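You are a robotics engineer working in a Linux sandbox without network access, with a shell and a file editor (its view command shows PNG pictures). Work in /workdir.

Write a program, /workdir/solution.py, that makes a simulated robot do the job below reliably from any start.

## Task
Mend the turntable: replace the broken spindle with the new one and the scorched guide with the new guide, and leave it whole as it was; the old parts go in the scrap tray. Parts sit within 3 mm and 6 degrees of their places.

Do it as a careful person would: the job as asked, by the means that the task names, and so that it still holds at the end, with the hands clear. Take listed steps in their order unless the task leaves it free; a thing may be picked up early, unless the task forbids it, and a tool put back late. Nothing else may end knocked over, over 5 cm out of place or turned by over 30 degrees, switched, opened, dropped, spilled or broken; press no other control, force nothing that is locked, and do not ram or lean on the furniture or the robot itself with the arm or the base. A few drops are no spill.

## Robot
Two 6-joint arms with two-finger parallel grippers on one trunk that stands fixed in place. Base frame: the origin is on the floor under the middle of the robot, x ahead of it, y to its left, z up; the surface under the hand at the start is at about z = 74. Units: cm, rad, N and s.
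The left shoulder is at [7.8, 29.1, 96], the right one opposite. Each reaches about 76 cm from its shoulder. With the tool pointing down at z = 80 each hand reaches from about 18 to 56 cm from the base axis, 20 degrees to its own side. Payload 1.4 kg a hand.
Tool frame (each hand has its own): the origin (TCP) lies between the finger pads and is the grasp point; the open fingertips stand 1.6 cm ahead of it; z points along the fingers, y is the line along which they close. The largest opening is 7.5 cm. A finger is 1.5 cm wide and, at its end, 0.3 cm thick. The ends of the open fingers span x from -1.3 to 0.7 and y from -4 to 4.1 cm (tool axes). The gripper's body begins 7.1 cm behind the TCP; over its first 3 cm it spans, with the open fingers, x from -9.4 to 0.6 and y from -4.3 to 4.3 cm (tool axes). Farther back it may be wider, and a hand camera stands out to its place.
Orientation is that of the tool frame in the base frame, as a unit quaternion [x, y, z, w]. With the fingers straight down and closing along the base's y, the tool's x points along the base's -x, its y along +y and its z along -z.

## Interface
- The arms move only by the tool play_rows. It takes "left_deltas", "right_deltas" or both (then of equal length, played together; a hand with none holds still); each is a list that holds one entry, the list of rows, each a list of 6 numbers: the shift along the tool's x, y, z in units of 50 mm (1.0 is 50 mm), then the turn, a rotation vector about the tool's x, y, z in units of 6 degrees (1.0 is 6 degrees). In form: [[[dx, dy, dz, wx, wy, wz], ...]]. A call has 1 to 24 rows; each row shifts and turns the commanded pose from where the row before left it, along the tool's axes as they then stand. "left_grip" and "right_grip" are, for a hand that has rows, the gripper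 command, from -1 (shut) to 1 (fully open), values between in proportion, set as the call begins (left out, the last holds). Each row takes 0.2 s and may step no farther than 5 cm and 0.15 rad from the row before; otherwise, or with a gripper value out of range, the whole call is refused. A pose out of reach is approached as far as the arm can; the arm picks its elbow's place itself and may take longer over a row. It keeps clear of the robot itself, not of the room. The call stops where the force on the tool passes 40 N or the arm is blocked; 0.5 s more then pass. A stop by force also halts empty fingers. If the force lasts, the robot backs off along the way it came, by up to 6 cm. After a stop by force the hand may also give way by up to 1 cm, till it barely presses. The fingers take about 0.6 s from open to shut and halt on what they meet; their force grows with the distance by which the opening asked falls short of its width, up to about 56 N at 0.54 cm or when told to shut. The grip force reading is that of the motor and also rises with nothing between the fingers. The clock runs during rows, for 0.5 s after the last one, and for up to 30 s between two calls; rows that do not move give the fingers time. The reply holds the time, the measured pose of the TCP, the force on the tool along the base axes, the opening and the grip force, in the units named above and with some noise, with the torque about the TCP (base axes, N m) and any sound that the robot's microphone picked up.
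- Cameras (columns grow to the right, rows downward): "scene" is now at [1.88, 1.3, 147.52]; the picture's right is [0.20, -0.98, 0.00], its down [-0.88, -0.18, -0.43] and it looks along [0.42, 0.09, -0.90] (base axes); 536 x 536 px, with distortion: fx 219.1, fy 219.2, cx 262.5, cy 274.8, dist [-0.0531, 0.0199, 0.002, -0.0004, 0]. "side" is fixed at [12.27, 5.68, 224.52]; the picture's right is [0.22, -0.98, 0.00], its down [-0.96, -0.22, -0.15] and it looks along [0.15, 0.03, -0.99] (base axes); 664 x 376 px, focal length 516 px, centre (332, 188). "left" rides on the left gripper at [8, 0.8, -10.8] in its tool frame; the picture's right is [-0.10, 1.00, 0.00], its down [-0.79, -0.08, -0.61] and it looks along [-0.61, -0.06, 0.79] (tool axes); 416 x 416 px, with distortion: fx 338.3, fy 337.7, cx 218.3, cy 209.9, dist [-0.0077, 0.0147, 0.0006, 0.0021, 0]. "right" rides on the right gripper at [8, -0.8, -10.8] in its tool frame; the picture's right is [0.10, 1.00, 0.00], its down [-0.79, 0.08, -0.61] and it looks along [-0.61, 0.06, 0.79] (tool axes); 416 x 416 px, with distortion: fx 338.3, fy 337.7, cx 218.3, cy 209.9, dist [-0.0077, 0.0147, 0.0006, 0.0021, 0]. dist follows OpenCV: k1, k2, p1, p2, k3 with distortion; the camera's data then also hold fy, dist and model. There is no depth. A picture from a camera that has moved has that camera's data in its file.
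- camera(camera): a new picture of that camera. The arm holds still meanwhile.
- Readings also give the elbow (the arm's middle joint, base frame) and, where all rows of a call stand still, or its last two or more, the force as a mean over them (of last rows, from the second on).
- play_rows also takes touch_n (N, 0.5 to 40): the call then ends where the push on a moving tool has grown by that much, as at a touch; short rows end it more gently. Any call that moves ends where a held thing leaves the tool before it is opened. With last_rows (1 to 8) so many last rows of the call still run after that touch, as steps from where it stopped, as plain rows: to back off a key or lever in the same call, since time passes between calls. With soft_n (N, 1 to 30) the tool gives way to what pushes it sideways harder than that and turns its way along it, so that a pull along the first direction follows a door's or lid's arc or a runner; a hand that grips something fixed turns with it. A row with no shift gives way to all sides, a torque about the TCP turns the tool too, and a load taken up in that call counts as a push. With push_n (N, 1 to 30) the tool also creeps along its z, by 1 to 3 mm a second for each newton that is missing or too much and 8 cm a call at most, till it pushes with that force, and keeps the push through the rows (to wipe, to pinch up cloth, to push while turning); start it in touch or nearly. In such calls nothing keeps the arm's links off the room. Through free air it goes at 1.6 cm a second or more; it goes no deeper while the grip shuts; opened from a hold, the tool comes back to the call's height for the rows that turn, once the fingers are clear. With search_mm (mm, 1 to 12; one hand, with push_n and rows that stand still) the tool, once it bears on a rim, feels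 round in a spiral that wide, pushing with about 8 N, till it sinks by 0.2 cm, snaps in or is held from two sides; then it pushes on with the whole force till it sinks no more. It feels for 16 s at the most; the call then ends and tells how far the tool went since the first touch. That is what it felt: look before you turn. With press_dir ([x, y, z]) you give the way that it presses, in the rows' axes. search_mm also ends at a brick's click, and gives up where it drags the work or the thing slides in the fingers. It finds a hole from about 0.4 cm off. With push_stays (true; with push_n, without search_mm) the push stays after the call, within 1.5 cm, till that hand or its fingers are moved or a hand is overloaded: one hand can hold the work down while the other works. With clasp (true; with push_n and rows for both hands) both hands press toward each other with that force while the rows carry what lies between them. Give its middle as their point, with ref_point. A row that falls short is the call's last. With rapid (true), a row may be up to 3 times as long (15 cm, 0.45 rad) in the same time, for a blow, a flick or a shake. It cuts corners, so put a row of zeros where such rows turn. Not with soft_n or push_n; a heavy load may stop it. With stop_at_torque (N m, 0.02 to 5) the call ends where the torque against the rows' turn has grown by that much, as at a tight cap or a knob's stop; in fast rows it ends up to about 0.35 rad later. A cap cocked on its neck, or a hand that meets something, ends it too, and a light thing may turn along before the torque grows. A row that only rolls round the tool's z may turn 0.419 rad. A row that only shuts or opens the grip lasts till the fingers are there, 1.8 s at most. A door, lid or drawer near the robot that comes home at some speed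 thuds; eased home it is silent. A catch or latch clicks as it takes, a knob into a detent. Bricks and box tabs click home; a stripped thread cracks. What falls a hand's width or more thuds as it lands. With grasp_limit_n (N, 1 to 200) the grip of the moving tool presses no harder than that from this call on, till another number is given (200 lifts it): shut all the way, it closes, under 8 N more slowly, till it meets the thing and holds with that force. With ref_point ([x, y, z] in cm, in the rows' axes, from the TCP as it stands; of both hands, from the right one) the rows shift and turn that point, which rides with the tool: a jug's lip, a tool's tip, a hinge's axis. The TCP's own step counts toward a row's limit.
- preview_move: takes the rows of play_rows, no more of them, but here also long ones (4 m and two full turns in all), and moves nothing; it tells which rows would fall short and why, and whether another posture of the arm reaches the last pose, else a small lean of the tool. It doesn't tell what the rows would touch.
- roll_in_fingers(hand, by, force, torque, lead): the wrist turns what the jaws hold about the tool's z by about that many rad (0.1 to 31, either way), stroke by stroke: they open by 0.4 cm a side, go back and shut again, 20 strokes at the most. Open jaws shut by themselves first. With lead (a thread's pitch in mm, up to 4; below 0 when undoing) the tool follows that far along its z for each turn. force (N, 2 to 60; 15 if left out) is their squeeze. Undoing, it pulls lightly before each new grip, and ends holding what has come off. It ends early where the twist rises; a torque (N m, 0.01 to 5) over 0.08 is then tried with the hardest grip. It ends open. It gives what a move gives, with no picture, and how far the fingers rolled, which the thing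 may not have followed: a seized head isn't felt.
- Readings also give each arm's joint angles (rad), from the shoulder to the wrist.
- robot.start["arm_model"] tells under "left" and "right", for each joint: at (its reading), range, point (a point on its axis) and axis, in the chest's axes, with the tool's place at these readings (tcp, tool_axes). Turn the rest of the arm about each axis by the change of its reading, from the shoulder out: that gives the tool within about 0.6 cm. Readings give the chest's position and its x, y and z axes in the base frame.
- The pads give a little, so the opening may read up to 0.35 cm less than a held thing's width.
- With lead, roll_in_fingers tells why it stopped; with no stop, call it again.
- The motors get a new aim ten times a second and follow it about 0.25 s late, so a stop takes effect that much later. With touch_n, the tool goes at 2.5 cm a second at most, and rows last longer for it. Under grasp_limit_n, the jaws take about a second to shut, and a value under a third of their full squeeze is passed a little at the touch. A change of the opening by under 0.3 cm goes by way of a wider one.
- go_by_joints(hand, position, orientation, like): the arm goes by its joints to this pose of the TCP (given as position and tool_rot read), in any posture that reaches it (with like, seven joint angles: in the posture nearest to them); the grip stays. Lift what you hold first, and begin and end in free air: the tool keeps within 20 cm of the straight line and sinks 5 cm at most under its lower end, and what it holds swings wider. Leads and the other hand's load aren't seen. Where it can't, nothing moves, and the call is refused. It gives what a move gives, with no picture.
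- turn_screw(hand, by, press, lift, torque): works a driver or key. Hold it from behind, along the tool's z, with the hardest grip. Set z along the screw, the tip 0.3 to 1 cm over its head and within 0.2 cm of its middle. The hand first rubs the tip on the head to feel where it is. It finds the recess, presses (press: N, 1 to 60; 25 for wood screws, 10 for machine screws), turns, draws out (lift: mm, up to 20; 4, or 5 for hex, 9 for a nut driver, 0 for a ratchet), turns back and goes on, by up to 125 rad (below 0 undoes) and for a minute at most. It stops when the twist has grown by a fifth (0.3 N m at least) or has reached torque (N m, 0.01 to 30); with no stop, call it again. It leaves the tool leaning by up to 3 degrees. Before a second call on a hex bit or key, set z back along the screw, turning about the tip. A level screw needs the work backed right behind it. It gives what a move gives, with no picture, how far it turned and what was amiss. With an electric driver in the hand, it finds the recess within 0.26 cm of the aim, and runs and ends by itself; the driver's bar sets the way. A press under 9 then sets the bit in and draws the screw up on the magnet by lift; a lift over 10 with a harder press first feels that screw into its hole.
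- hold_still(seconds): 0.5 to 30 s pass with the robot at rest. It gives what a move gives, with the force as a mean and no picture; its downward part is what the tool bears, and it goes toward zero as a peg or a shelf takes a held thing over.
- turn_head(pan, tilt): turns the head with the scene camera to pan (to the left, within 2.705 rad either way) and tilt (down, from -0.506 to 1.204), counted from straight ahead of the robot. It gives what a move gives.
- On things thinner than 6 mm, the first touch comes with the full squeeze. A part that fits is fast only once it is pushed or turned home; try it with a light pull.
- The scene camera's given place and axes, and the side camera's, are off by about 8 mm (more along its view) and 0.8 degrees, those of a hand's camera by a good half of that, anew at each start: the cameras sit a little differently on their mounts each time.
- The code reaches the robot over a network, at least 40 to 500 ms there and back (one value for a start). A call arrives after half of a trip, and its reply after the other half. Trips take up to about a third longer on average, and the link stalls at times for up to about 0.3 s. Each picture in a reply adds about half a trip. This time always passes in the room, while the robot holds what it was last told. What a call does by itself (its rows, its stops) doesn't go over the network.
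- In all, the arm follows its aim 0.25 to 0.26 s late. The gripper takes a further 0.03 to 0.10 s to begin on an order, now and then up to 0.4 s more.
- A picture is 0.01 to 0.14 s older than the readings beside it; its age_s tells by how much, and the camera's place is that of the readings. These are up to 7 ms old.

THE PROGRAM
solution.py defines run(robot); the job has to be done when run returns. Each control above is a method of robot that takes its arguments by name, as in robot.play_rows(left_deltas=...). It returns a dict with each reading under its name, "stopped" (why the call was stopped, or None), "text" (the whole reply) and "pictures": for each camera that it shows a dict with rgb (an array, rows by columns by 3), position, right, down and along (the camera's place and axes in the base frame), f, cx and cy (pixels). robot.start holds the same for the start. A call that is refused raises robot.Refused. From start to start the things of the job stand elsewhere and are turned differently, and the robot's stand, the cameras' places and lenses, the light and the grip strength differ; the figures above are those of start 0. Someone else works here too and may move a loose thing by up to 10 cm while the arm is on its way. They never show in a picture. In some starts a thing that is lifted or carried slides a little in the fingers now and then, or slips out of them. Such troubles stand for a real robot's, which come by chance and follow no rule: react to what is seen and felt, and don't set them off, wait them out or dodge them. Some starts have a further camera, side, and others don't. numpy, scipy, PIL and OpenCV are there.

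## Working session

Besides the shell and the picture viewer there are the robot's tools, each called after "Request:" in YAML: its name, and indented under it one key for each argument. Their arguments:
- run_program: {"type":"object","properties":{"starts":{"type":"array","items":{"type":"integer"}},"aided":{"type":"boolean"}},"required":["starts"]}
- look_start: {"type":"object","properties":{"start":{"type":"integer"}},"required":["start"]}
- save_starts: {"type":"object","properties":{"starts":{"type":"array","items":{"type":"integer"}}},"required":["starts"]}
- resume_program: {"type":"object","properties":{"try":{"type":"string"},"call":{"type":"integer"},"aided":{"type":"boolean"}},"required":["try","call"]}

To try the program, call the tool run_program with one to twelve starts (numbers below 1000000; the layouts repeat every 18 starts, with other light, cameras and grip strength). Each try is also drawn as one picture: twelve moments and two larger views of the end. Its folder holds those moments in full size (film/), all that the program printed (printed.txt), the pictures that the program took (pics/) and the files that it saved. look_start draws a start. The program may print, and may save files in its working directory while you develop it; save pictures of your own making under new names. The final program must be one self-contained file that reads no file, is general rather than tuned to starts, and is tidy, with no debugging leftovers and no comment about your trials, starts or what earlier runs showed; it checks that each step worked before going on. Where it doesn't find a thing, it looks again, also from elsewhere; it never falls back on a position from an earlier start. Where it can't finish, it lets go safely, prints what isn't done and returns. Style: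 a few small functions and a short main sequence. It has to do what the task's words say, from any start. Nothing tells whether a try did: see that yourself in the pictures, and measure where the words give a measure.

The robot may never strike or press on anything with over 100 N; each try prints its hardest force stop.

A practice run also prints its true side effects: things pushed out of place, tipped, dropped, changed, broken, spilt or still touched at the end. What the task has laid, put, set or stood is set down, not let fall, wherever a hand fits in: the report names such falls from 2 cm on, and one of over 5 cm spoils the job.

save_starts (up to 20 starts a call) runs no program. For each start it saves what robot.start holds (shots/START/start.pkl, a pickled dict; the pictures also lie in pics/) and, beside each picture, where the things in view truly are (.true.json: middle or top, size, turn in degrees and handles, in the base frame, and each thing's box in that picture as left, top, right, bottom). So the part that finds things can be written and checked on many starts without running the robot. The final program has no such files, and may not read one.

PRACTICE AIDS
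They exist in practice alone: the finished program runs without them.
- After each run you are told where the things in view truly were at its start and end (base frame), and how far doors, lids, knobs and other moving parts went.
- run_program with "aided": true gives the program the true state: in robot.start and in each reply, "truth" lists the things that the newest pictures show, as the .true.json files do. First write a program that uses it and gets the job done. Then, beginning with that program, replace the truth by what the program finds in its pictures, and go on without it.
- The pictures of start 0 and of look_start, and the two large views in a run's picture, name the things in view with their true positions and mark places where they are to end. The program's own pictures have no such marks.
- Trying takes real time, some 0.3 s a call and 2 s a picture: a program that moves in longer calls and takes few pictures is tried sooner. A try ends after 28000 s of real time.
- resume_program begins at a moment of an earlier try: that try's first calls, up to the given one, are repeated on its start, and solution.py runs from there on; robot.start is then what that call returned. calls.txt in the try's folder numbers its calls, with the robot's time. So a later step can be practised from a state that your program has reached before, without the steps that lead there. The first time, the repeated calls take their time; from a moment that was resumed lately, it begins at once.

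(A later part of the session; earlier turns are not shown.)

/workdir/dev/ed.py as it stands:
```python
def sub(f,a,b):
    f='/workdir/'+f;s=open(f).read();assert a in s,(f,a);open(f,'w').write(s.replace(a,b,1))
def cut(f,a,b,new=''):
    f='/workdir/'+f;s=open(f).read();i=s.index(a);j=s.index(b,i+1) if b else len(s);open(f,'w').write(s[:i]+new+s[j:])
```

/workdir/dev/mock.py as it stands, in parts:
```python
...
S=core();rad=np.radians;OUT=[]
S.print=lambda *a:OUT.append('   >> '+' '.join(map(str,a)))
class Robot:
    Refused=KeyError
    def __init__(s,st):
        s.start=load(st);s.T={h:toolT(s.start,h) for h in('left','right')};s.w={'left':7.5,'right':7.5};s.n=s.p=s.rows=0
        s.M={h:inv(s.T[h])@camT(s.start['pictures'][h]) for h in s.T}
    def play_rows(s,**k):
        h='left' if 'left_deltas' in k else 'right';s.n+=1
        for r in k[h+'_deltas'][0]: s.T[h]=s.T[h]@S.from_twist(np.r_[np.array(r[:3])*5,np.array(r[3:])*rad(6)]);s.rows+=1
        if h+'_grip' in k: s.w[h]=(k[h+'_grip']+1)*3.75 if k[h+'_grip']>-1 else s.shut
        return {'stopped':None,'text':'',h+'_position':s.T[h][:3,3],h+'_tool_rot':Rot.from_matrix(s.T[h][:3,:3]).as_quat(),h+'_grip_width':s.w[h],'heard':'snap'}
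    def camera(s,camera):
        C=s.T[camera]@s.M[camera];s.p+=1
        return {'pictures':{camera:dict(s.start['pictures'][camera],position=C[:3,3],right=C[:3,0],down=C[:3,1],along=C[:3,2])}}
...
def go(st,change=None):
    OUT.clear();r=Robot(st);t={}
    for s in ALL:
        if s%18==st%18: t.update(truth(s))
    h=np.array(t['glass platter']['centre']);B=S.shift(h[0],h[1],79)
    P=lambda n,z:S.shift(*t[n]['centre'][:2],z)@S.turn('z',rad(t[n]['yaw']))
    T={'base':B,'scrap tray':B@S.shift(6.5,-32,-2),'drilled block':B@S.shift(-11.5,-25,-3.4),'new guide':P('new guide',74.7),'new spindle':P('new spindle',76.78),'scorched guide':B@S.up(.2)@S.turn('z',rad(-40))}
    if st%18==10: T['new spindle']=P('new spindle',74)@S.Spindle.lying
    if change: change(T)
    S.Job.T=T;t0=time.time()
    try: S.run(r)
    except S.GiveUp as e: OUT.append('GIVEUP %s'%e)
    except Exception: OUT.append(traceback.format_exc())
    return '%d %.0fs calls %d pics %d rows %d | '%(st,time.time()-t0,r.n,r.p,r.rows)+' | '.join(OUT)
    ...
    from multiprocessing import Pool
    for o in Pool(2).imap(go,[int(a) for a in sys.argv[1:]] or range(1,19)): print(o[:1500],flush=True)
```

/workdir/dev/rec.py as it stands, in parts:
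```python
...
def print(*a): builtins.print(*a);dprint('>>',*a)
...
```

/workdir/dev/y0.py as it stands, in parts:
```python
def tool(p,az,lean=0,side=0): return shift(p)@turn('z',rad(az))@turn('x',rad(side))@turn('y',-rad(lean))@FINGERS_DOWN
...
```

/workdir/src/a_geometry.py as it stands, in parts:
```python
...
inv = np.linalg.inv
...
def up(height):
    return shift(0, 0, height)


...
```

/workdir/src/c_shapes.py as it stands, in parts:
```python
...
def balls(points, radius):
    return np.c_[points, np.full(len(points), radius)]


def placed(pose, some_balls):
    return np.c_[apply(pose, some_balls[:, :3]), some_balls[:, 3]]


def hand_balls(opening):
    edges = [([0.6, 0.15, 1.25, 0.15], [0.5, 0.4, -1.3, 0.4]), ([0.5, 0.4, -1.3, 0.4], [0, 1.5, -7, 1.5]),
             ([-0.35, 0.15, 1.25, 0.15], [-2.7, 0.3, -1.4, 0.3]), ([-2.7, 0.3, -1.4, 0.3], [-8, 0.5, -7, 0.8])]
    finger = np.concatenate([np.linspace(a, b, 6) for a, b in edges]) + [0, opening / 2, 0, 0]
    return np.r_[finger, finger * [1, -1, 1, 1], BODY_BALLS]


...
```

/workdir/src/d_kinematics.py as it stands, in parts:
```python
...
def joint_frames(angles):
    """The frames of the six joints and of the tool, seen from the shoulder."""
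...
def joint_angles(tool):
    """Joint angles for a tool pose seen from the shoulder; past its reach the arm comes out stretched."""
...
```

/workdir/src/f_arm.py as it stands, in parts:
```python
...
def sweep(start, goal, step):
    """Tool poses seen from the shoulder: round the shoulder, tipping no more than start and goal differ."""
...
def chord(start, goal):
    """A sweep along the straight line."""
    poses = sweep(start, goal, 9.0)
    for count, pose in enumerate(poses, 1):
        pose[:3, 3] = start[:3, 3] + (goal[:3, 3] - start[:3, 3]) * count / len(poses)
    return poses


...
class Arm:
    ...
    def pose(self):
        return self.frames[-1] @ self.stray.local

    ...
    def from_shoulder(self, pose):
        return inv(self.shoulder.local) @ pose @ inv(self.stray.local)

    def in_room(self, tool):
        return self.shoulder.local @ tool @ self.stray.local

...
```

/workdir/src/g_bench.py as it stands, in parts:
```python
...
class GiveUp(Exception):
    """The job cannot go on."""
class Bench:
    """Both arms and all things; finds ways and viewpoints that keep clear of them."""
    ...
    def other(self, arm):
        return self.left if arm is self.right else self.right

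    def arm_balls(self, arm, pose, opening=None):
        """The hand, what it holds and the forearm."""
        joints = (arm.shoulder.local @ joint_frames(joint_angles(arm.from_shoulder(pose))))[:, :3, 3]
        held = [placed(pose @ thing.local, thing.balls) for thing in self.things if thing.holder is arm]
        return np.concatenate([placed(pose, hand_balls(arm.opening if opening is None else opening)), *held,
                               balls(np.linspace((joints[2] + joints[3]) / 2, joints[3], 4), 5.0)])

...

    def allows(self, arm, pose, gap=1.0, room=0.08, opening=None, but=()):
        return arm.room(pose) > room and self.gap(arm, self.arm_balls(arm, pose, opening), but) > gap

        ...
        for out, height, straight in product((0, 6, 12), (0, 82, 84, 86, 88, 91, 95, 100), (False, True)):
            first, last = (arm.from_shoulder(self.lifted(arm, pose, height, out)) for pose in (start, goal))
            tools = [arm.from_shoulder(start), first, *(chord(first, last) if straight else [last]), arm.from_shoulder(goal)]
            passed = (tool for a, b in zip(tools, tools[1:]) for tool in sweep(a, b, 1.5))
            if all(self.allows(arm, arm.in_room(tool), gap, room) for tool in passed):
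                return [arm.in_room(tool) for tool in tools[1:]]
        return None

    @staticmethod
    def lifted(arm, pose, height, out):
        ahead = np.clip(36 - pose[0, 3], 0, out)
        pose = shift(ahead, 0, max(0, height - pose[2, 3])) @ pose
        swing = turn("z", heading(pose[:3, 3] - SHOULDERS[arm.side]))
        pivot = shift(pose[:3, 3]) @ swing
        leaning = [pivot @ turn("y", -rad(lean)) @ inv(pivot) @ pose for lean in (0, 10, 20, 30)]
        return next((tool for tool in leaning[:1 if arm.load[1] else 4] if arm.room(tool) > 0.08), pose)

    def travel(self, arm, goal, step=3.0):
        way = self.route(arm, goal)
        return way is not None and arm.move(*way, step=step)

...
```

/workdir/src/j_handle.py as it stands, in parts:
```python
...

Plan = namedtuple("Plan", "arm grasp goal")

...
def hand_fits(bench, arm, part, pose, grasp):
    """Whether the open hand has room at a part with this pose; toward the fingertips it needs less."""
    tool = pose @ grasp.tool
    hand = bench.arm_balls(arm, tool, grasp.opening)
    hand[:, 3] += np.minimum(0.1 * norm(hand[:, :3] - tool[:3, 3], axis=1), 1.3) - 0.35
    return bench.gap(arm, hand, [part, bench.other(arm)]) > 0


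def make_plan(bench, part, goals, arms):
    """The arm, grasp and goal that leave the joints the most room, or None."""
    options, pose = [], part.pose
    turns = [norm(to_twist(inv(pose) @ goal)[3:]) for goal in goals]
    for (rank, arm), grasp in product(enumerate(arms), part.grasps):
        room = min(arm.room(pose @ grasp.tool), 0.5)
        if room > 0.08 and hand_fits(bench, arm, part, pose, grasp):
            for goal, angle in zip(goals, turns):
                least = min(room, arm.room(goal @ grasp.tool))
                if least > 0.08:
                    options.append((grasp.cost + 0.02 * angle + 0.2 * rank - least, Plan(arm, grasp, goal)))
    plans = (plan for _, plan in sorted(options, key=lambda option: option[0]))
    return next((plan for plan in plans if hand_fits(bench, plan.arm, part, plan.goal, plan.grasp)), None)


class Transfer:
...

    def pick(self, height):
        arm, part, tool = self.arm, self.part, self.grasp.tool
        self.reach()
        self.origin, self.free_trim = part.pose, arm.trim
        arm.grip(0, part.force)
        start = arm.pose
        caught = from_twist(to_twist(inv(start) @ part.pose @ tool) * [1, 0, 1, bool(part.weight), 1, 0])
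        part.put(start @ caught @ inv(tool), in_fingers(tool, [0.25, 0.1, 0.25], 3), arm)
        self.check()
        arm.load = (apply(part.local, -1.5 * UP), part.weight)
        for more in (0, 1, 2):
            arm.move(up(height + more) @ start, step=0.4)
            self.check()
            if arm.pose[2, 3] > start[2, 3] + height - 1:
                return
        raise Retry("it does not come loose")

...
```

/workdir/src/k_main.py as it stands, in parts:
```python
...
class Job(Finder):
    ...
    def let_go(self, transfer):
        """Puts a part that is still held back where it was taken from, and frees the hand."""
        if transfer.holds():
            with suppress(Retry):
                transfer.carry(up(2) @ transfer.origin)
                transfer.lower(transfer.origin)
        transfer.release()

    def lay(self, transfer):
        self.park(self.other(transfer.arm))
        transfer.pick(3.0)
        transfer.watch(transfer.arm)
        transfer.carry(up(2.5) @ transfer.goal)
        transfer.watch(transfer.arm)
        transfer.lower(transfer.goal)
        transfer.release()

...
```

```bash
cd /workdir/dev; cat > /tmp/e.py <<'E'
from ed import *
cut('src/g_bench.py','    def arm_balls','    def gap','''    def hand(self, arm):
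        """Balls that stand for the hand and what it holds, in the tool's frame."""
        held = [placed(thing.local, thing.balls) for thing in self.things if thing.holder is arm]
        return np.concatenate([hand_balls(arm.opening), *held])

    def arm_balls(self, arm, pose, hand=None):
        """The hand and the forearm at a pose of the tool."""
        joints = (arm.shoulder.local @ joint_frames(joint_angles(arm.from_shoulder(pose))))[:, :3, 3]
        forearm = balls(np.linspace((joints[2] + joints[3]) / 2, joints[3], 4), 5.0)
        return np.r_[placed(pose, self.hand(arm) if hand is None else hand), forearm]

''')
cut('src/g_bench.py','    def allows','    @staticmethod','''    def allows(self, arm, pose, gap, room, hand=None, but=()):
        return arm.room(pose) > room and self.gap(arm, self.arm_balls(arm, pose, hand), but) > gap

    def route(self, arm, start, goal, hand=None, but=()):
        """Stations of a free way to the goal, as low as will do, or None."""
        gap = min(1.5, *(self.gap(arm, self.arm_balls(arm, pose, hand), but) - 0.15 for pose in (start, goal)))
        room = min(0.03, arm.room(start) - 0.01)
        for out, height, straight in product((0, 6, 12), (0, 82, 84, 86, 88, 91, 95, 100), (False, True)):
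            first, last = (arm.from_shoulder(self.lifted(arm, pose, height, out)) for pose in (start, goal))
            tools = [arm.from_shoulder(start), first, *(chord(first, last) if straight else [last]), arm.from_shoulder(goal)]
            passed = (tool for a, b in zip(tools, tools[1:]) for tool in sweep(a, b, 1.5))
            if all(self.allows(arm, arm.in_room(tool), gap, room, hand, but) for tool in passed):
                return [arm.in_room(tool) for tool in tools[1:]]
        return None

''')
sub('src/g_bench.py','way = self.route(arm, goal)','way = self.route(arm, arm.pose, goal)')
sub('src/j_handle.py','''    return next((plan for plan in plans if hand_fits(bench, plan.arm, part, plan.goal, plan.grasp)), None)''','''    plans = (plan for plan in plans if hand_fits(bench, plan.arm, part, plan.goal, plan.grasp))
    return next((plan for plan in islice(plans, 60) if can_carry(bench, part, plan)), None)''')
sub('src/j_handle.py','''def make_plan''','''def can_carry(bench, part, plan):
    hand = np.r_[hand_balls(plan.grasp.widths[1]), placed(inv(plan.grasp.tool), part.balls)]
    ends = [up(LIFT) @ pose @ plan.grasp.tool for pose in (part.pose, plan.goal)]
    return bench.route(plan.arm, *ends, hand, [part, bench.other(plan.arm)]) is not None


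def make_plan''')
sub('src/j_handle.py','''Plan = namedtuple''','''LIFT = 3.0
Plan = namedtuple''')
sub('src/j_handle.py','def pick(self, height)','def pick(self)')
sub('src/j_handle.py','up(height + more)','up(LIFT + more)')
sub('src/j_handle.py','start[2, 3] + height - 1','start[2, 3] + LIFT - 1')
s=open('/workdir/src/k_main.py').read().replace('pick(3.0)','pick()').replace('up(2.5) @ transfer.goal','up(LIFT) @ transfer.goal').replace('up(3.2)','up(LIFT)').replace('up(2) @ transfer.origin','up(LIFT) @ transfer.origin');open('/workdir/src/k_main.py','w').write(s)
sub('dev/mock.py','class Robot:','S.FRICTION=S.PLAY=np.zeros(6);S.STIFFNESS=S.STIFFNESS*1e3\nclass Robot:')
E
PYTHONPATH=. python /tmp/e.py; time python mock.py
```

```text
1 2s calls 16 pics 13 rows 261 | Traceback (most recent call last):
  File "/workdir/dev/mock.py", line 48, in go
    try: S.run(r)
         ~~~~~^^^
  File "/workdir/src/k_main.py", line 115, in run
    step()
    ~~~~^^
  File "/workdir/src/k_main.py", line 69, in set_platter_aside
    self.bring(self.platter, lambda: self.platter.point[2] < TABLE_Z + 3, goals, [self.left], self.lay)
    ~~~~~~~~~~^^^^^^^^^^^^^^^^^^^^^^^^^^^^^^^^^^^^^^^^^^^^^^^^^^^^^^^^^^^^^^^^^^^^^^^^^^^^^^^^^^^^^^^^^
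  File "/workdir/src/k_main.py", line 17, in bring
    plan, finish = make_plan(self, part, goals(), arms), set_down
                   ~~~~~~~~~^^^^^^^^^^^^^^^^^^^^^^^^^^^
  File "/workdir/src/j_handle.py", line 44, in make_plan
    if room > 0.08 and hand_fits(bench, arm, part, pose, grasp):
                       ~~~~~~~~~^^^^^^^^^^^^^^^^^^^^^^^^^^^^^^^
  File "/workdir/src/j_handle.py", line 27, in hand_fits
    hand = bench.arm_balls(arm, tool, grasp.opening)
  File "/workdir/src/g_bench.py", line 35, in arm_balls
    return np.r_[placed(pose, self.hand(arm) if hand is None else hand), forearm]
                 ~~~~~~^^^^^^^^^^^^^^^^^^^^^^^^^^^^^^^^^^^^^^^^^^^^^^^^
  File "/workdir/src/c_shapes.py", line 73, in placed
    return np.c_[apply(pose, some_balls[:, :3]), some_balls[:, 3]]
                             ~~~~~~~~~~^^^^^^^
TypeError: 'float' object is not subscriptable

2 2s calls 16 pics 13 rows 246 | Traceback (most recent call last):
  File "/workdir/dev/mock.py", line 48, in go
    try: S.run(r)
         ~~~~~^^^
  File "/workdir/src/k_main.py", line 115, in run
    step()
    ~~~~^^
  File "/workdir/src/k_main.py", line 69, in set_platter_aside
    self.bring(self.platter, lambda: self.platter.point[2] < TABLE_Z + 3, goals, [self.left], self.lay)
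    ~~~~~~~~~~^^^^^^^^^^^^^^^^^^^^^^^^^^^^^^^^^^^^^^^^^^^^^^^^^^^^^^^^^^^^^^^^^^^^^^^^^^^^^^^^^^^^^^^^^
  File "/workdir/src/k_main.py", line 17, in bring
    plan, finish = make_plan(self, part, goals(), arms), set_down
                   ~~~~~~~~~^^^^^^^^^^^^^^^^^^^^^^^^^^^
  File "/workdir/src/j_handle.py", line 44, in make_plan
    if room > 0.08 and hand_fits(bench, arm, part, pose, grasp):
                       ~~~~~~~~~^^^^^^^^^^^^^^^^^^^^^^^^^^^^^^^
  File "/workdir/src/j_handle.py", line 27, in hand_fits
    hand = bench.arm_balls(arm, tool, grasp.opening)
  File "/workdir/src/g_bench.py", line 35, in arm_balls
    return np.r_[placed(pose, self.hand(arm) if hand is None else hand), forearm]
                 ~~~~~~^^^^^^^^^^^^^^^^^^^^^^^^^^^^^^^^^^^^^^^^^^^^^^^^
  File "/workdir/src/c_shapes.py", line 73, in placed
    return np.c_[apply(pose, some_balls[:, :3]), some_balls[:, 3]]
                             ~~~~~~~~~~^^^^^^^
TypeError: 'float' object is not subscriptable

3 2s calls 15 pics 13 rows 231 | Traceback (most recent call last):
  File "/workdir/dev/mock.py", line 48, in go
    try: S.run(r)
         ~~~~~^^^
  File "/workdir/src/k_main.py", line 115, in run
    step()
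    ~~~~^^
  File "/workdir/src/k_main.py", line 69, in set_platter_aside
    self.bring(self.platter, lambda: self.platter.point[2] < TABLE_Z + 3, goals, [self.left], self.lay)
    ~~~~~~~~~~^^^^^^^^^^^^^^^^^^^^^^^^^^^^^^^^^^^^^^^^^^^^^^^^^^^^^^^^^^^^^^^^^^^^^^^^^^^^^^^^^^^^^^^^^
  File "/workdir/src/k_main.py", line 17, in bring
    plan, finish = make_plan(self, part, goals(), arms), set_down
                   ~~~~~~~~~^^^^^^^^^^^^^^^^^^^^^^^^^^^
  File "/workdir/src/j_handle.py", line 44, in make_plan
    if room > 0.08 and hand_fits(bench, arm, part, pose, grasp):
                       ~~~~~~~~~^^^^^^^^^^^^^^^^^^^^^^^^^^^^^^^
  File "/workdir/src/j_handle.py", line 27, in hand_fits
    hand = bench.arm_balls(arm, tool, grasp.opening)
  File "/workdir/src/g_bench.py", line 35, in arm_balls
    return np.r_[placed(pose, self.hand(arm) if hand is None else hand), forearm]
                 ~~~~~~^^^^^^^^^^^^^^^^^^^^^^^^^^^^^^^^^^^^^^^^^^^^^^^^
  File "/workdir/src/c_shapes.py", line 73, in placed
    return np.c_[apply(pose, some_balls[:, :3]), some_balls[:, 3]]
                             ~~~~~~~~~~^^^^^^^
TypeError: 'float' object is not subscriptable

4 2s calls 15 pics 13 rows 219 | Traceback (most recent call last):
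  File "/workdir/dev/mock.py", line 48, in go
    try: S.run(r)
         ~~~~~^^^
  File "/workdir/src/k_main.py", line 115, in run
    step()
    ~~~~^^
  File "/workdir/src/k_main.py", line 69, in set_platter_aside
    self.bring(self.platter, lambda: self.platter.point[2] < TABLE_Z + 3, goals, [self.left], self.lay)
    ~~~~~~~~~~^^^^^^^^^^^^^^^^^^^^^^^^^^^^^^^^^^^^^^^^^^^^^^^^^^^^^^^^^^^^^^^^^^^^^^^^^^^^^^^^^^^^^^^^^
  File "/workdir/src/k_main.py", line 17, in bring
    plan, finish = make_plan(self, part, goals(), arms), set_down
                   ~~~~~~~~~^^^^^^^^^^^^^^^^^^^^^^^^^^^
  File "/workdir/src/j_handle.py", line 44, in make_plan
    if room > 0.08 and hand_fits(bench, arm, part, pose, grasp):
                       ~~~~~~~~~^^^^^^^^^^^^^^^^^^^^^^^^^^^^^^^
  File "/workdir/src/j_handle.py", line 27, in hand_fits
    hand = bench.arm_balls(arm, tool, grasp.opening)
  File "/workdir/src/g_bench.py", line 35, in arm_balls
    return np.r_[placed(pose, self.hand(arm) if hand is None else hand), forearm]
                 ~~~~~~^^^^^^^^^^^^^^^^^^^^^^^^^^^^^^^^^^^^^^^^^^^^^^^^
  File "/workdir/src/c_shapes.py", line 73, in placed
    return np.c_[apply(pose, some_balls[:, :3]), some_balls[:, 3]]
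                             ~~~~~~~~~~^^^^^^^
TypeError: 'float' object is not subscriptable

5 2s calls 16 pics 13 rows 221 | Traceback (most recent call last):
  File "/workdir/dev/mock.py", line 48, in go
    try: S.run(r)
         ~~~~~^^^
  File "/workdir/src/k_main.py", line 115, in run
    step()
    ~~~~^^
  File "/workdir/src/k_main.py", line 69, in set_platter_aside
    self.bring(self.platter, lambda: self.platter.point[2] < TABLE_Z + 3, goals, [self.left], self.lay)
    ~~~~~~~~~~^^^^^^^^^^^^^^^^^^^^^^^^^^^^^^^^^^^^^^^^^^^^^^^^^^^^^^^^^^^^^^^^^^^^^^^^^^^^^^^^^^^^^^^^^
  File "/workdir/src/k_main.py", line 17, in bring
    plan, finish = make_plan(self, part, goals(), arms), set_down
                   ~~~~~~~~~^^^^^^^^^^^^^^^^^^^^^^^^^^^
  File "/workdir/src/j_handle.py", line 44, in make_plan
    if room > 0.08 and hand_fits(bench, arm, part, pose, grasp):
                       ~~~~~~~~~^^^^^^^^^^^^^^^^^^^^^^^^^^^^^^^
  File "/workdir/src/j_handle.py", line 27, in hand_fits
    hand = bench.arm_balls(arm, tool, grasp.opening)
  File "/workdir/src/g_bench.py", line 35, in arm_balls
    return np.r_[placed(pose, self.hand(arm) if hand is None else hand), forearm]
                 ~~~~~~^^^^^^^^^^^^^^^^^^^^^^^^^^^^^^^^^^^^^^^^^^^^^^^^
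  File "/workdir/src/c_shapes.py", line 73, in placed
    return np.c_[apply(pose, some_balls[:, :3]), some_balls[:, 3]]
                             ~~~~~~~~~~^^^^^^^
TypeError: 'float' object is not subscriptable

6 2s calls 16 pics 13 rows 244 | Traceback (most recent call last):
  File "/workdir/dev/mock.py", line 48, in go
    try: S.run(r)
         ~~~~~^^^
  File "/workdir/src/k_main.py", line 115, in run
    step()
    ~~~~^^
  File "/workdir/src/k_main.py", line 69, in set_platter_aside
    self.bring(self.platter, lambda: self.platter.point[2] < TABLE_Z + 3, goals, [self.left], self.lay)
    ~~~~~~~~~~^^^^^^^^^^^^^^^^^^^^^^^^^^^^^^^^^^^^^^^^^^^^^^^^^^^^^^^^^^^^^^^^^^^^^^^^^^^^^^^^^^^^^^^^^
  File "/workdir/src/k_main.py", line 17, in bring
    plan, finish = make_plan(self, part, goals(), arms), set_down
                   ~~~~~~~~~^^^^^^^^^^^^^^^^^^^^^^^^^^^
  File "/workdir/src/j_handle.py", line 44, in make_plan
    if room > 0.08 and hand_fits(bench, arm, part, pose, grasp):
                       ~~~~~~~~~^^^^^^^^^^^^^^^^^^^^^^^^^^^^^^^
  File "/workdir/src/j_handle.py", line 27, in hand_fits
    hand = bench.arm_balls(arm, tool, grasp.opening)
  File "/workdir/src/g_bench.py", line 35, in arm_balls
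    return np.r_[placed(pose, self.hand(arm) if hand is None else hand), forearm]
                 ~~~~~~^^^^^^^^^^^^^^^^^^^^^^^^^^^^^^^^^^^^^^^^^^^^^^^^
  File "/workdir/src/c_shapes.py", line 73, in placed
    return np.c_[apply(pose, some_balls[:, :3]), some_balls[:, 3]]
                             ~~~~~~~~~~^^^^^^^
TypeError: 'float' object is not subscriptable

7 2s calls 16 pics 13 rows 231 | Traceback (most recent call last):
  File "/workdir/dev/mock.py", line 48, in go
    try: S.run(r)
         ~~~~~^^^
  File "/workdir/src/k_main.py", line 115, in run
    step()
    ~~~~^^
  File "/workdir/src/k_main.py", line 69, in set_platter_aside
    self.bring(self.platter, lambda: self.platter.point[2] < TABLE_Z + 3, goals, [self.left], self.lay)
    ~~~~~~~~~~^^^^^^^^^^^^^^^^^^^^^^^^^^^^^^^^^^^^^^^^^^^^^^^^^^^^^^^^^^^^^^^^^^^^^^^^^^^^^^^^^^^^^^^^^
  File "/workdir/src/k_main.py", line 17, in bring
    plan, finish = make_plan(self, part, goals(), arms), set_down
                   ~~~~~~~~~^^^^^^^^^^^^^^^^^^^^^^^^^^^
  File "/workdir/src/j_handle.py", line 44, in make_plan
    if room > 0.08 and hand_fits(bench, arm, part, pose, grasp):
                       ~~~~~~~~~^^^^^^^^^^^^^^^^^^^^^^^^^^^^^^^
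  File "/workdir/src/j_handle.py", line 27, in hand_fits
    hand = bench.arm_balls(arm, tool, grasp.opening)
  File "/workdir/src/g_bench.py", line 35, in arm_balls
    return np.r_[placed(pose, self.hand(arm) if hand is None else hand), forearm]
                 ~~~~~~^^^^^^^^^^^^^^^^^^^^^^^^^^^^^^^^^^^^^^^^^^^^^^^^
  File "/workdir/src/c_shapes.py", line 73, in placed
    return np.c_[apply(pose, some_balls[:, :3]), some_balls[:, 3]]
                             ~~~~~~~~~~^^^^^^^
TypeError: 'float' object is not subscriptable

8 2s calls 16 pics 13 rows 258 | Traceback (most recent call last):
  File "/workdir/dev/mock.py", line 48, in go
    try: S.run(r)
         ~~~~~^^^
  File "/workdir/src/k_main.py", line 115, in run
    step()
    ~~~~^^
  File "/workdir/src/k_main.py", line 69, in set_platter_aside
    self.bring(self.platter, lambda: self.platter.point[2] < TABLE_Z + 3, goals, [self.left], self.lay)
    ~~~~~~~~~~^^^^^^^^^^^^^^^^^^^^^^^^^^^^^^^^^^^^^^^^^^^^^^^^^^^^^^^^^^^^^^^^^^^^^^^^^^^^^^^^^^^^^^^^^
  File "/workdir/src/k_main.py", line 17, in bring
    plan, finish = make_plan(self, part, goals(), arms), set_down
                   ~~~~~~~~~^^^^^^^^^^^^^^^^^^^^^^^^^^^
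  File "/workdir/src/j_handle.py", line 44, in make_plan
    if room > 0.08 and hand_fits(bench, arm, part, pose, grasp):
                       ~~~~~~~~~^^^^^^^^^^^^^^^^^^^^^^^^^^^^^^^
  File "/workdir/src/j_handle.py", line 27, in hand_fits
    hand = bench.arm_balls(arm, tool, grasp.opening)
  File "/workdir/src/g_bench.py", line 35, in arm_balls
    return np.r_[placed(pose, self.hand(arm) if hand is None else hand), forearm]
                 ~~~~~~^^^^^^^^^^^^^^^^^^^^^^^^^^^^^^^^^^^^^^^^^^^^^^^^
  File "/workdir/src/c_shapes.py", line 73, in placed
    return np.c_[apply(pose, some_balls[:, :3]), some_balls[:, 3]]
                             ~~~~~~~~~~^^^^^^^
TypeError: 'float' object is not subscriptable

9 2s calls 16 pics 13 rows 236 | Traceback (most recent call last):
  File "/workdir/dev/mock.py", line 48, in go
    try: S.run(r)
         ~~~~~^^^
  File "/workdir/src/k_main.py", line 115, in run
    step()
    ~~~~^^
  File "/workdir/src/k_main.py", line 69, in set_platter_aside
    self.bring(self.platter, lambda: self.platter.point[2] < TABLE_Z + 3, goals, [self.left], self.lay)
    ~~~~~~~~~~^^^^^^^^^^^^^^^^^^^^^^^^^^^^^^^^^^^^^^^^^^^^^^^^^^^^^^^^^^^^^^^^^^^^^^^^^^^^^^^^^^^^^^^^^
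  File "/workdir/src/k_main.py", line 17, in bring
    plan, finish = make_plan(self, part, goals(), arms), set_down
                   ~~~~~~~~~^^^^^^^^^^^^^^^^^^^^^^^^^^^
  File "/workdir/src/j_handle.py", line 44, in make_plan
    if room > 0.08 and hand_fits(bench, arm, part, pose, grasp):
                       ~~~~~~~~~^^^^^^^^^^^^^^^^^^^^^^^^^^^^^^^
  File "/workdir/src/j_handle.py", line 27, in hand_fits
    hand = bench.arm_balls(arm, tool, grasp.opening)
  File "/workdir/src/g_bench.py", line 35, in arm_balls
    return np.r_[placed(pose, self.hand(arm) if hand is None else hand), forearm]
                 ~~~~~~^^^^^^^^^^^^^^^^^^^^^^^^^^^^^^^^^^^^^^^^^^^^^^^^
  File "/workdir/src/c_shapes.py", line 73, in placed
    return np.c_[apply(pose, some_balls[:, :3]), some_balls[:, 3]]
                             ~~~~~~~~~~^^^^^^^
TypeError: 'float' object is not subscriptable

10 5s calls 15 pics 13 rows 223 | Traceback (most recent call last):
  File "/workdir/dev/mock.py", line 48, in go
    try: S.run(r)
         ~~~~~^^^
  File "/workdir/src/k_main.py", line 115, in run
    step()
    ~~~~^^
  File "/workdir/src/k_main.py", line 69, in set_platter_aside
    self.bring(self.platter, lambda: self.platter.point[2] < TABLE_Z + 3, goals, [self.left], self.lay)
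    ~~~~~~~~~~^^^^^^^^^^^^^^^^^^^^^^^^^^^^^^^^^^^^^^^^^^^^^^^^^^^^^^^^^^^^^^^^^^^^^^^^^^^^^^^^^^^^^^^^^
  File "/workdir/src/k_main.py", line 17, in bring
    plan, finish = make_plan(self, part, goals(), arms), set_down
                   ~~~~~~~~~^^^^^^^^^^^^^^^^^^^^^^^^^^^
  File "/workdir/src/j_handle.py", line 44, in make_plan
    if room > 0.08 and hand_fits(bench, arm, part, pose, grasp):
                       ~~~~~~~~~^^^^^^^^^^^^^^^^^^^^^^^^^^^^^^^
  File "/workdir/src/j_handle.py", line 27, in hand_fits
    hand = bench.arm_balls(arm, tool, grasp.opening)
  File "/workdir/src/g_bench.py", line 35, in arm_balls
    return np.r_[placed(pose, self.hand(arm) if hand is None else hand), forearm]
                 ~~~~~~^^^^^^^^^^^^^^^^^^^^^^^^^^^^^^^^^^^^^^^^^^^^^^^^
  File "/workdir/src/c_shapes.py", line 73, in placed
    return np.c_[apply(pose, some_balls[:, :3]), some_balls[:, 3]]
                             ~~~~~~~~~~^^^^^^^
TypeError: 'float' object is not subscriptable

11 2s calls 17 pics 13 rows 239 | Traceback (most recent call last):
  File "/workdir/dev/mock.py", line 48, in go
    try: S.run(r)
         ~~~~~^^^
  File "/workdir/src/k_main.py", line 115, in run
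    step()
    ~~~~^^
  File "/workdir/src/k_main.py", line 69, in set_platter_aside
    self.bring(self.platter, lambda: self.platter.point[2] < TABLE_Z + 3, goals, [self.left], self.lay)
    ~~~~~~~~~~^^^^^^^^^^^^^^^^^^^^^^^^^^^^^^^^^^^^^^^^^^^^^^^^^^^^^^^^^^^^^^^^^^^^^^^^^^^^^^^^^^^^^^^^^
  File "/workdir/src/k_main.py", line 17, in bring
    plan, finish = make_plan(self, part, goals(), arms), set_down
                   ~~~~~~~~~^^^^^^^^^^^^^^^^^^^^^^^^^^^
  File "/workdir/src/j_handle.py", line 44, in make_plan
    if room > 0.08 and hand_fits(bench, arm, part, pose, grasp):
                       ~~~~~~~~~^^^^^^^^^^^^^^^^^^^^^^^^^^^^^^^
  File "/workdir/src/j_handle.py", line 27, in hand_fits
    hand = bench.arm_balls(arm, tool, grasp.opening)
  File "/workdir/src/g_bench.py", line 35, in arm_balls
    return np.r_[placed(pose, self.hand(arm) if hand is None else hand), forearm]
                 ~~~~~~^^^^^^^^^^^^^^^^^^^^^^^^^^^^^^^^^^^^^^^^^^^^^^^^
  File "/workdir/src/c_shapes.py", line 73, in placed
    return np.c_[apply(pose, some_balls[:, :3]), some_balls[:, 3]]
                             ~~~~~~~~~~^^^^^^^
TypeError: 'float' object is not subscriptable

12 2s calls 15 pics 13 rows 220 | Traceback (most recent call last):
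  File "/workdir/dev/mock.py", line 48, in go
    try: S.run(r)
         ~~~~~^^^
  File "/workdir/src/k_main.py", line 115, in run
    step()
    ~~~~^^
  File "/workdir/src/k_main.py", line 69, in set_platter_aside
    self.bring(self.platter, lambda: self.platter.point[2] < TABLE_Z + 3, goals, [self.left], self.lay)
    ~~~~~~~~~~^^^^^^^^^^^^^^^^^^^^^^^^^^^^^^^^^^^^^^^^^^^^^^^^^^^^^^^^^^^^^^^^^^^^^^^^^^^^^^^^^^^^^^^^^
  File "/workdir/src/k_main.py", line 17, in bring
    plan, finish = make_plan(self, part, goals(), arms), set_down
                   ~~~~~~~~~^^^^^^^^^^^^^^^^^^^^^^^^^^^
  File "/workdir/src/j_handle.py", line 44, in make_plan
    if room > 0.08 and hand_fits(bench, arm, part, pose, grasp):
                       ~~~~~~~~~^^^^^^^^^^^^^^^^^^^^^^^^^^^^^^^
  File "/workdir/src/j_handle.py", line 27, in hand_fits
    hand = bench.arm_balls(arm, tool, grasp.opening)
  File "/workdir/src/g_bench.py", line 35, in arm_balls
    return np.r_[placed(pose, self.hand(arm) if hand is None else hand), forearm]
                 ~~~~~~^^^^^^^^^^^^^^^^^^^^^^^^^^^^^^^^^^^^^^^^^^^^^^^^
  File "/workdir/src/c_shapes.py", line 73, in placed
    return np.c_[apply(pose, some_balls[:, :3]), some_balls[:, 3]]
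                             ~~~~~~~~~~^^^^^^^
TypeError: 'float' object is not subscriptable

13 2s calls 17 pics 13 rows 241 | Traceback (most recent call last):
  File "/workdir/dev/mock.py", line 48, in go
    try: S.run(r)
         ~~~~~^^^
  File "/workdir/src/k_main.py", line 115, in run
    step()
    ~~~~^^
  File "/workdir/src/k_main.py", line 69, in set_platter_aside
    self.bring(self.platter, lambda: self.platter.point[2] < TABLE_Z + 3, goals, [self.left], self.lay)
    ~~~~~~~~~~^^^^^^^^^^^^^^^^^^^^^^^^^^^^^^^^^^^^^^^^^^^^^^^^^^^^^^^^^^^^^^^^^^^^^^^^^^^^^^^^^^^^^^^^^
  File "/workdir/src/k_main.py", line 17, in bring
    plan, finish = make_plan(self, part, goals(), arms), set_down
                   ~~~~~~~~~^^^^^^^^^^^^^^^^^^^^^^^^^^^
  File "/workdir/src/j_handle.py", line 44, in make_plan
    if room > 0.08 and hand_fits(bench, arm, part, pose, grasp):
                       ~~~~~~~~~^^^^^^^^^^^^^^^^^^^^^^^^^^^^^^^
  File "/workdir/src/j_handle.py", line 27, in hand_fits
    hand = bench.arm_balls(arm, tool, grasp.opening)
  File "/workdir/src/g_bench.py", line 35, in arm_balls
    return np.r_[placed(pose, self.hand(arm) if hand is None else hand), forearm]
                 ~~~~~~^^^^^^^^^^^^^^^^^^^^^^^^^^^^^^^^^^^^^^^^^^^^^^^^
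  File "/workdir/src/c_shapes.py", line 73, in placed
    return np.c_[apply(pose, some_balls[:, :3]), some_balls[:, 3]]
                             ~~~~~~~~~~^^^^^^^
TypeError: 'float' object is not subscriptable

14 2s calls 15 pics 13 rows 225 | Traceback (most recent call last):
  File "/workdir/dev/mock.py", line 48, in go
    try: S.run(r)
         ~~~~~^^^
  File "/workdir/src/k_main.py", line 115, in run
    step()
    ~~~~^^
  File "/workdir/src/k_main.py", line 69, in set_platter_aside
    self.bring(self.platter, lambda: self.platter.point[2] < TABLE_Z + 3, goals, [self.left], self.lay)
    ~~~~~~~~~~^^^^^^^^^^^^^^^^^^^^^^^^^^^^^^^^^^^^^^^^^^^^^^^^^^^^^^^^^^^^^^^^^^^^^^^^^^^^^^^^^^^^^^^^^
  File "/workdir/src/k_main.py", line 17, in bring
    plan, finish = make_plan(self, part, goals(), arms), set_down
                   ~~~~~~~~~^^^^^^^^^^^^^^^^^^^^^^^^^^^
  File "/workdir/src/j_handle.py", line 44, in make_plan
    if room > 0.08 and hand_fits(bench, arm, part, pose, grasp):
                       ~~~~~~~~~^^^^^^^^^^^^^^^^^^^^^^^^^^^^^^^
  File "/workdir/src/j_handle.py", line 27, in hand_fits
    hand = bench.arm_balls(arm, tool, grasp.opening)
  File "/workdir/src/g_bench.py", line 35, in arm_balls
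    return np.r_[placed(pose, self.hand(arm) if hand is None else hand), forearm]
                 ~~~~~~^^^^^^^^^^^^^^^^^^^^^^^^^^^^^^^^^^^^^^^^^^^^^^^^
  File "/workdir/src/c_shapes.py", line 73, in placed
    return np.c_[apply(pose, some_balls[:, :3]), some_balls[:, 3]]
                             ~~~~~~~~~~^^^^^^^
TypeError: 'float' object is not subscriptable

15 2s calls 16 pics 13 rows 250 | Traceback (most recent call last):
  File "/workdir/dev/mock.py", line 48, in go
    try: S.run(r)
         ~~~~~^^^
  File "/workdir/src/k_main.py", line 115, in run
    step()
    ~~~~^^
  File "/workdir/src/k_main.py", line 69, in set_platter_aside
    self.bring(self.platter, lambda: self.platter.point[2] < TABLE_Z + 3, goals, [self.left], self.lay)
    ~~~~~~~~~~^^^^^^^^^^^^^^^^^^^^^^^^^^^^^^^^^^^^^^^^^^^^^^^^^^^^^^^^^^^^^^^^^^^^^^^^^^^^^^^^^^^^^^^^^
  File "/workdir/src/k_main.py", line 17, in bring
    plan, finish = make_plan(self, part, goals(), arms), set_down
                   ~~~~~~~~~^^^^^^^^^^^^^^^^^^^^^^^^^^^
  File "/workdir/src/j_handle.py", line 44, in make_plan
    if room > 0.08 and hand_fits(bench, arm, part, pose, grasp):
                       ~~~~~~~~~^^^^^^^^^^^^^^^^^^^^^^^^^^^^^^^
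  File "/workdir/src/j_handle.py", line 27, in hand_fits
    hand = bench.arm_balls(arm, tool, grasp.opening)
  File "/workdir/src/g_bench.py", line 35, in arm_balls
    return np.r_[placed(pose, self.hand(arm) if hand is None else hand), forearm]
                 ~~~~~~^^^^^^^^^^^^^^^^^^^^^^^^^^^^^^^^^^^^^^^^^^^^^^^^
  File "/workdir/src/c_shapes.py", line 73, in placed
    return np.c_[apply(pose, some_balls[:, :3]), some_balls[:, 3]]
                             ~~~~~~~~~~^^^^^^^
TypeError: 'float' object is not subscriptable

16 2s calls 16 pics 13 rows 260 | Traceback (most recent call last):
  File "/workdir/dev/mock.py", line 48, in go
    try: S.run(r)
         ~~~~~^^^
  File "/workdir/src/k_main.py", line 115, in run
    step()
    ~~~~^^
  File "/workdir/src/k_main.py", line 69, in set_platter_aside
    self.bring(self.platter, lambda: self.platter.point[2] < TABLE_Z + 3, goals, [self.left], self.lay)
    ~~~~~~~~~~^^^^^^^^^^^^^^^^^^^^^^^^^^^^^^^^^^^^^^^^^^^^^^^^^^^^^^^^^^^^^^^^^^^^^^^^^^^^^^^^^^^^^^^^^
  File "/workdir/src/k_main.py", line 17, in bring
    plan, finish = make_plan(self, part, goals(), arms), set_down
                   ~~~~~~~~~^^^^^^^^^^^^^^^^^^^^^^^^^^^
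  File "/workdir/src/j_handle.py", line 44, in make_plan
    if room > 0.08 and hand_fits(bench, arm, part, pose, grasp):
                       ~~~~~~~~~^^^^^^^^^^^^^^^^^^^^^^^^^^^^^^^
  File "/workdir/src/j_handle.py", line 27, in hand_fits
    hand = bench.arm_balls(arm, tool, grasp.opening)
  File "/workdir/src/g_bench.py", line 35, in arm_balls
    return np.r_[placed(pose, self.hand(arm) if hand is None else hand), forearm]
                 ~~~~~~^^^^^^^^^^^^^^^^^^^^^^^^^^^^^^^^^^^^^^^^^^^^^^^^
  File "/workdir/src/c_shapes.py", line 73, in placed
    return np.c_[apply(pose, some_balls[:, :3]), some_balls[:, 3]]
                             ~~~~~~~~~~^^^^^^^
TypeError: 'float' object is not subscriptable

17 2s calls 16 pics 13 rows 234 | Traceback (most recent call last):
  File "/workdir/dev/mock.py", line 48, in go
    try: S.run(r)
         ~~~~~^^^
  File "/workdir/src/k_main.py", line 115, in run
    step()
    ~~~~^^
  File "/workdir/src/k_main.py", line 69, in set_platter_aside
    self.bring(self.platter, lambda: self.platter.point[2] < TABLE_Z + 3, goals, [self.left], self.lay)
    ~~~~~~~~~~^^^^^^^^^^^^^^^^^^^^^^^^^^^^^^^^^^^^^^^^^^^^^^^^^^^^^^^^^^^^^^^^^^^^^^^^^^^^^^^^^^^^^^^^^
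  File "/workdir/src/k_main.py", line 17, in bring
    plan, finish = make_plan(self, part, goals(), arms), set_down
                   ~~~~~~~~~^^^^^^^^^^^^^^^^^^^^^^^^^^^
  File "/workdir/src/j_handle.py", line 44, in make_plan
    if room > 0.08 and hand_fits(bench, arm, part, pose, grasp):
                       ~~~~~~~~~^^^^^^^^^^^^^^^^^^^^^^^^^^^^^^^
  File "/workdir/src/j_handle.py", line 27, in hand_fits
    hand = bench.arm_balls(arm, tool, grasp.opening)
  File "/workdir/src/g_bench.py", line 35, in arm_balls
    return np.r_[placed(pose, self.hand(arm) if hand is None else hand), forearm]
                 ~~~~~~^^^^^^^^^^^^^^^^^^^^^^^^^^^^^^^^^^^^^^^^^^^^^^^^
  File "/workdir/src/c_shapes.py", line 73, in placed
    return np.c_[apply(pose, some_balls[:, :3]), some_balls[:, 3]]
                             ~~~~~~~~~~^^^^^^^
TypeError: 'float' object is not subscriptable

18 2s calls 18 pics 13 rows 261 | Traceback (most recent call last):
  File "/workdir/dev/mock.py", line 48, in go
    try: S.run(r)
         ~~~~~^^^
  File "/workdir/src/k_main.py", line 115, in run
    step()
    ~~~~^^
  File "/workdir/src/k_main.py", line 69, in set_platter_aside
    self.bring(self.platter, lambda: self.platter.point[2] < TABLE_Z + 3, goals, [self.left], self.lay)
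    ~~~~~~~~~~^^^^^^^^^^^^^^^^^^^^^^^^^^^^^^^^^^^^^^^^^^^^^^^^^^^^^^^^^^^^^^^^^^^^^^^^^^^^^^^^^^^^^^^^^
  File "/workdir/src/k_main.py", line 17, in bring
    plan, finish = make_plan(self, part, goals(), arms), set_down
                   ~~~~~~~~~^^^^^^^^^^^^^^^^^^^^^^^^^^^
  File "/workdir/src/j_handle.py", line 44, in make_plan
    if room > 0.08 and hand_fits(bench, arm, part, pose, grasp):
                       ~~~~~~~~~^^^^^^^^^^^^^^^^^^^^^^^^^^^^^^^
  File "/workdir/src/j_handle.py", line 27, in hand_fits
    hand = bench.arm_balls(arm, tool, grasp.opening)
  File "/workdir/src/g_bench.py", line 35, in arm_balls
    return np.r_[placed(pose, self.hand(arm) if hand is None else hand), forearm]
                 ~~~~~~^^^^^^^^^^^^^^^^^^^^^^^^^^^^^^^^^^^^^^^^^^^^^^^^
  File "/workdir/src/c_shapes.py", line 73, in placed
    return np.c_[apply(pose, some_balls[:, :3]), some_balls[:, 3]]
                             ~~~~~~~~~~^^^^^^^
TypeError: 'float' object is not subscriptable

real	0m18.389s
user	0m34.747s
sys	0m0.659s
```

```bash
cd /workdir/dev; cat > /tmp/e.py <<'E'
from ed import *
sub('src/j_handle.py','arm, tool, grasp.opening)','arm, tool, hand_balls(grasp.opening))')
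sub('dev/mock.py',"OUT.append(traceback.format_exc())","OUT[:]=['CRASH '+traceback.format_exc()[-900:]]")
sub('dev/mock.py',"print(o[:1500],flush=True)","\n        print(o[:1000 if 'CRASH' in o else 330],flush=True)\n        if 'CRASH' in o: break")
E
PYTHONPATH=. python /tmp/e.py; time python mock.py
```

```text
1 110s calls 16 pics 13 rows 261 | GIVEUP no hand can take the glass platter
2 13s calls 111 pics 55 rows 1301 | gp:l o2 0.66/35 0.51/35 | bs:r o6 0.54/24 0.78/24 | ns:r o6 0.63/24 0.54/24 | sg:r o2 0.57/12 0.91/12 | ng:l o2 1.06/12 0.74/12 | gp:l o2 0.51/35 0.66/35
3 63s calls 15 pics 13 rows 231 | GIVEUP no hand can take the glass platter
4 13s calls 108 pics 55 rows 1206 | gp:l o2 0.92/35 0.82/35 | bs:r o6 0.59/12 0.50/12 | ns:r o6 0.62/12 0.59/12 | sg:r o2 0.55/12 0.81/12 | ng:l o2 1.02/24 0.63/24 | gp:l o2 0.82/35 0.92/35
5 16s calls 111 pics 55 rows 1240 | gp:l o2 0.71/35 0.51/35 | bs:r o6 0.89/12 0.99/12 | ns:r o6 0.51/12 0.29/12 | sg:r o2 0.82/12 0.88/12 | ng:l o2 0.62/12 0.90/12 | gp:l o2 0.51/35 0.71/35
6 63s calls 16 pics 13 rows 244 | GIVEUP no hand can take the glass platter
7 14s calls 115 pics 55 rows 1394 | gp:l o2 0.58/35 0.51/35 | bs:r o6 0.50/30 1.14/30 | ns:r o6 0.48/36 0.40/36 | sg:r o2 0.52/24 1.06/24 | ng:l o2 0.53/12 0.83/12 | gp:l o2 0.51/35 0.58/35
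8 19s calls 112 pics 55 rows 1309 | gp:l o2 0.61/35 0.71/35 | bs:r o6 0.90/12 1.02/12 | ns:r o6 0.38/12 0.90/12 | sg:r o2 0.86/12 1.12/12 | ng:l o2 1.09/12 0.74/12 | gp:l o2 0.71/35 0.61/35
9 13s calls 109 pics 55 rows 1215 | gp:l o2 0.78/35 0.79/35 | bs:r o6 0.81/12 0.86/12 | ns:r o6 0.70/12 0.81/12 | sg:r o2 0.75/12 1.00/12 | ng:l o2 1.10/12 0.65/12 | gp:l o2 0.79/35 0.78/35
10 9s calls 47 pics 28 rows 610 | gp:l o2 0.91/35 0.51/35 | bs:r o6 0.62/42 0.85/42 | GIVEUP no hand can take the new spindle
11 16s calls 112 pics 55 rows 1323 | gp:l o2 0.75/35 0.65/35 | bs:r o6 0.59/24 1.05/24 | ns:r o6 0.59/24 0.59/24 | sg:r o2 0.55/12 1.03/12 | ng:l o2 0.52/12 0.79/12 | gp:l o2 0.65/35 0.75/35
12 13s calls 110 pics 55 rows 1226 | gp:l o2 0.59/35 0.93/35 | bs:r o6 0.59/12 0.50/12 | ns:r o6 0.54/12 0.59/12 | sg:r o2 0.55/12 0.81/12 | ng:l o2 0.97/24 0.63/24 | gp:l o2 0.93/35 0.59/35
13 15s calls 111 pics 55 rows 1320 | gp:l o2 0.75/35 0.51/35 | bs:r o6 0.59/24 1.05/24 | ns:r o6 0.51/24 0.46/24 | sg:r o2 0.55/12 1.03/12 | ng:l o2 0.63/12 0.72/12 | gp:l o2 0.51/35 0.75/35
14 15s calls 113 pics 55 rows 1312 | gp:l o2 0.60/35 0.57/35 | bs:r o6 0.62/18 1.09/18 | ns:l o6 0.49/18 0.34/18 | sg:r o2 0.59/12 1.04/12 | ng:l o2 0.52/12 0.66/12 | gp:l o2 0.57/35 0.60/35
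15 14s calls 111 pics 55 rows 1313 | gp:l o2 0.66/35 0.60/35 | bs:r o6 0.54/24 0.78/24 | ns:r o6 0.30/18 0.25/18 | sg:r o2 0.57/12 0.91/12 | ng:l o2 0.74/12 0.74/12 | gp:l o2 0.60/35 0.66/35
16 129s calls 16 pics 13 rows 260 | GIVEUP no hand can take the glass platter
17 134s calls 16 pics 13 rows 234 | GIVEUP no hand can take the glass platter
18 102s calls 18 pics 13 rows 261 | GIVEUP no hand can take the glass platter
real	7m8.212s
user	12m45.083s
sys	0m1.905s
```

```bash
cd /workdir/dev; cat > /tmp/t.py <<'E'
from mock import *
_a=S.Bench.allows;_c=S.can_carry
def cc(b,part,plan):
    print(part.pose@plan.grasp.tool,plan.goal@plan.grasp.tool,sep='\n');n=[0]
    def al(self,arm,pose,gap,room,hand=None,but=()):
        ok=_a(self,arm,pose,gap,room,hand,but)
        if not ok and n[0]<16: n[0]+=1;print(pose[:3,3],'%.2f %.2f'%(arm.room(pose),self.gap(arm,self.arm_balls(arm,pose,hand),but)),gap,(pose@inv(plan.grasp.tool))[:3,3])
        return ok
    S.Bench.allows=al;print(_c(b,part,plan));raise S.GiveUp()
S.can_carry=cc
print(go(3))
E
PYTHONPATH=. python /tmp/t.py
```

```text
Traceback (most recent call last):
  File "/tmp/t.py", line 1, in <module>
    from mock import *
  File "/workdir/dev/mock.py", line 2, in <module>
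    from u import *
  File "/workdir/dev/u.py", line 1, in <module>
    import numpy as np, cv2, json, pickle, glob, os
ModuleNotFoundError: No module named 'cv2'
```

```bash
cd /workdir/dev; cp /tmp/t.py t.py; python t.py
```

```text
[[-0.612  0.593  0.524 34.534]
 [ 0.772  0.593  0.23  -5.29 ]
 [-0.174  0.545 -0.82  81.911]
 [ 0.     0.     0.     1.   ]]
[[-0.612  0.593  0.524 45.534]
 [ 0.772  0.593  0.23  49.71 ]
 [-0.174  0.545 -0.82  75.941]
 [ 0.     0.     0.     1.   ]]
[35.757 -4.229 84.77 ] 0.51 1.23 1.5 [44.223  4.061 85.129]
[35.534 -1.33  84.487] 0.63 1.36 1.5 [44.     6.96  84.846]
[35.755 -4.23  84.85 ] 0.51 1.27 1.5 [44.222  4.06  85.209]
[35.618 -0.893 84.682] 0.64 1.33 1.5 [44.085  7.397 85.042]
[35.754 -4.23  84.903] 0.50 1.29 1.5 [44.221  4.06  85.262]
[35.618 -0.894 84.841] 0.64 1.39 1.5 [44.084  7.396 85.201]
[36.934 -3.128 86.031] 0.51 1.36 1.5 [45.4    5.162 86.391]
[36.744  4.832 86.003] 0.79 1.40 1.5 [45.211 13.122 86.362]
[42.193  2.964 88.094] 0.65 1.14 1.5 [50.659 11.254 88.453]
[42.061 31.302 88.003] 0.82 1.27 1.5 [50.527 39.592 88.363]
[42.188  2.968 91.094] 0.54 1.15 1.5 [50.654 11.258 91.453]
[42.061 31.302 91.003] 0.89 1.27 1.5 [50.527 39.592 91.363]
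[42.181  2.973 95.094] 0.63 1.16 1.5 [50.623 11.294 95.29 ]
[42.06  31.302 95.003] 0.97 1.27 1.5 [50.515 39.607 95.297]
[ 42.173   2.979 100.094] 0.42 1.16 1.5 [ 50.615  11.3   100.29 ]
[ 42.06   31.302 100.003] 0.83 1.27 1.5 [ 50.515  39.607 100.296]
False
3 3s calls 15 pics 13 rows 231 | GIVEUP 
```

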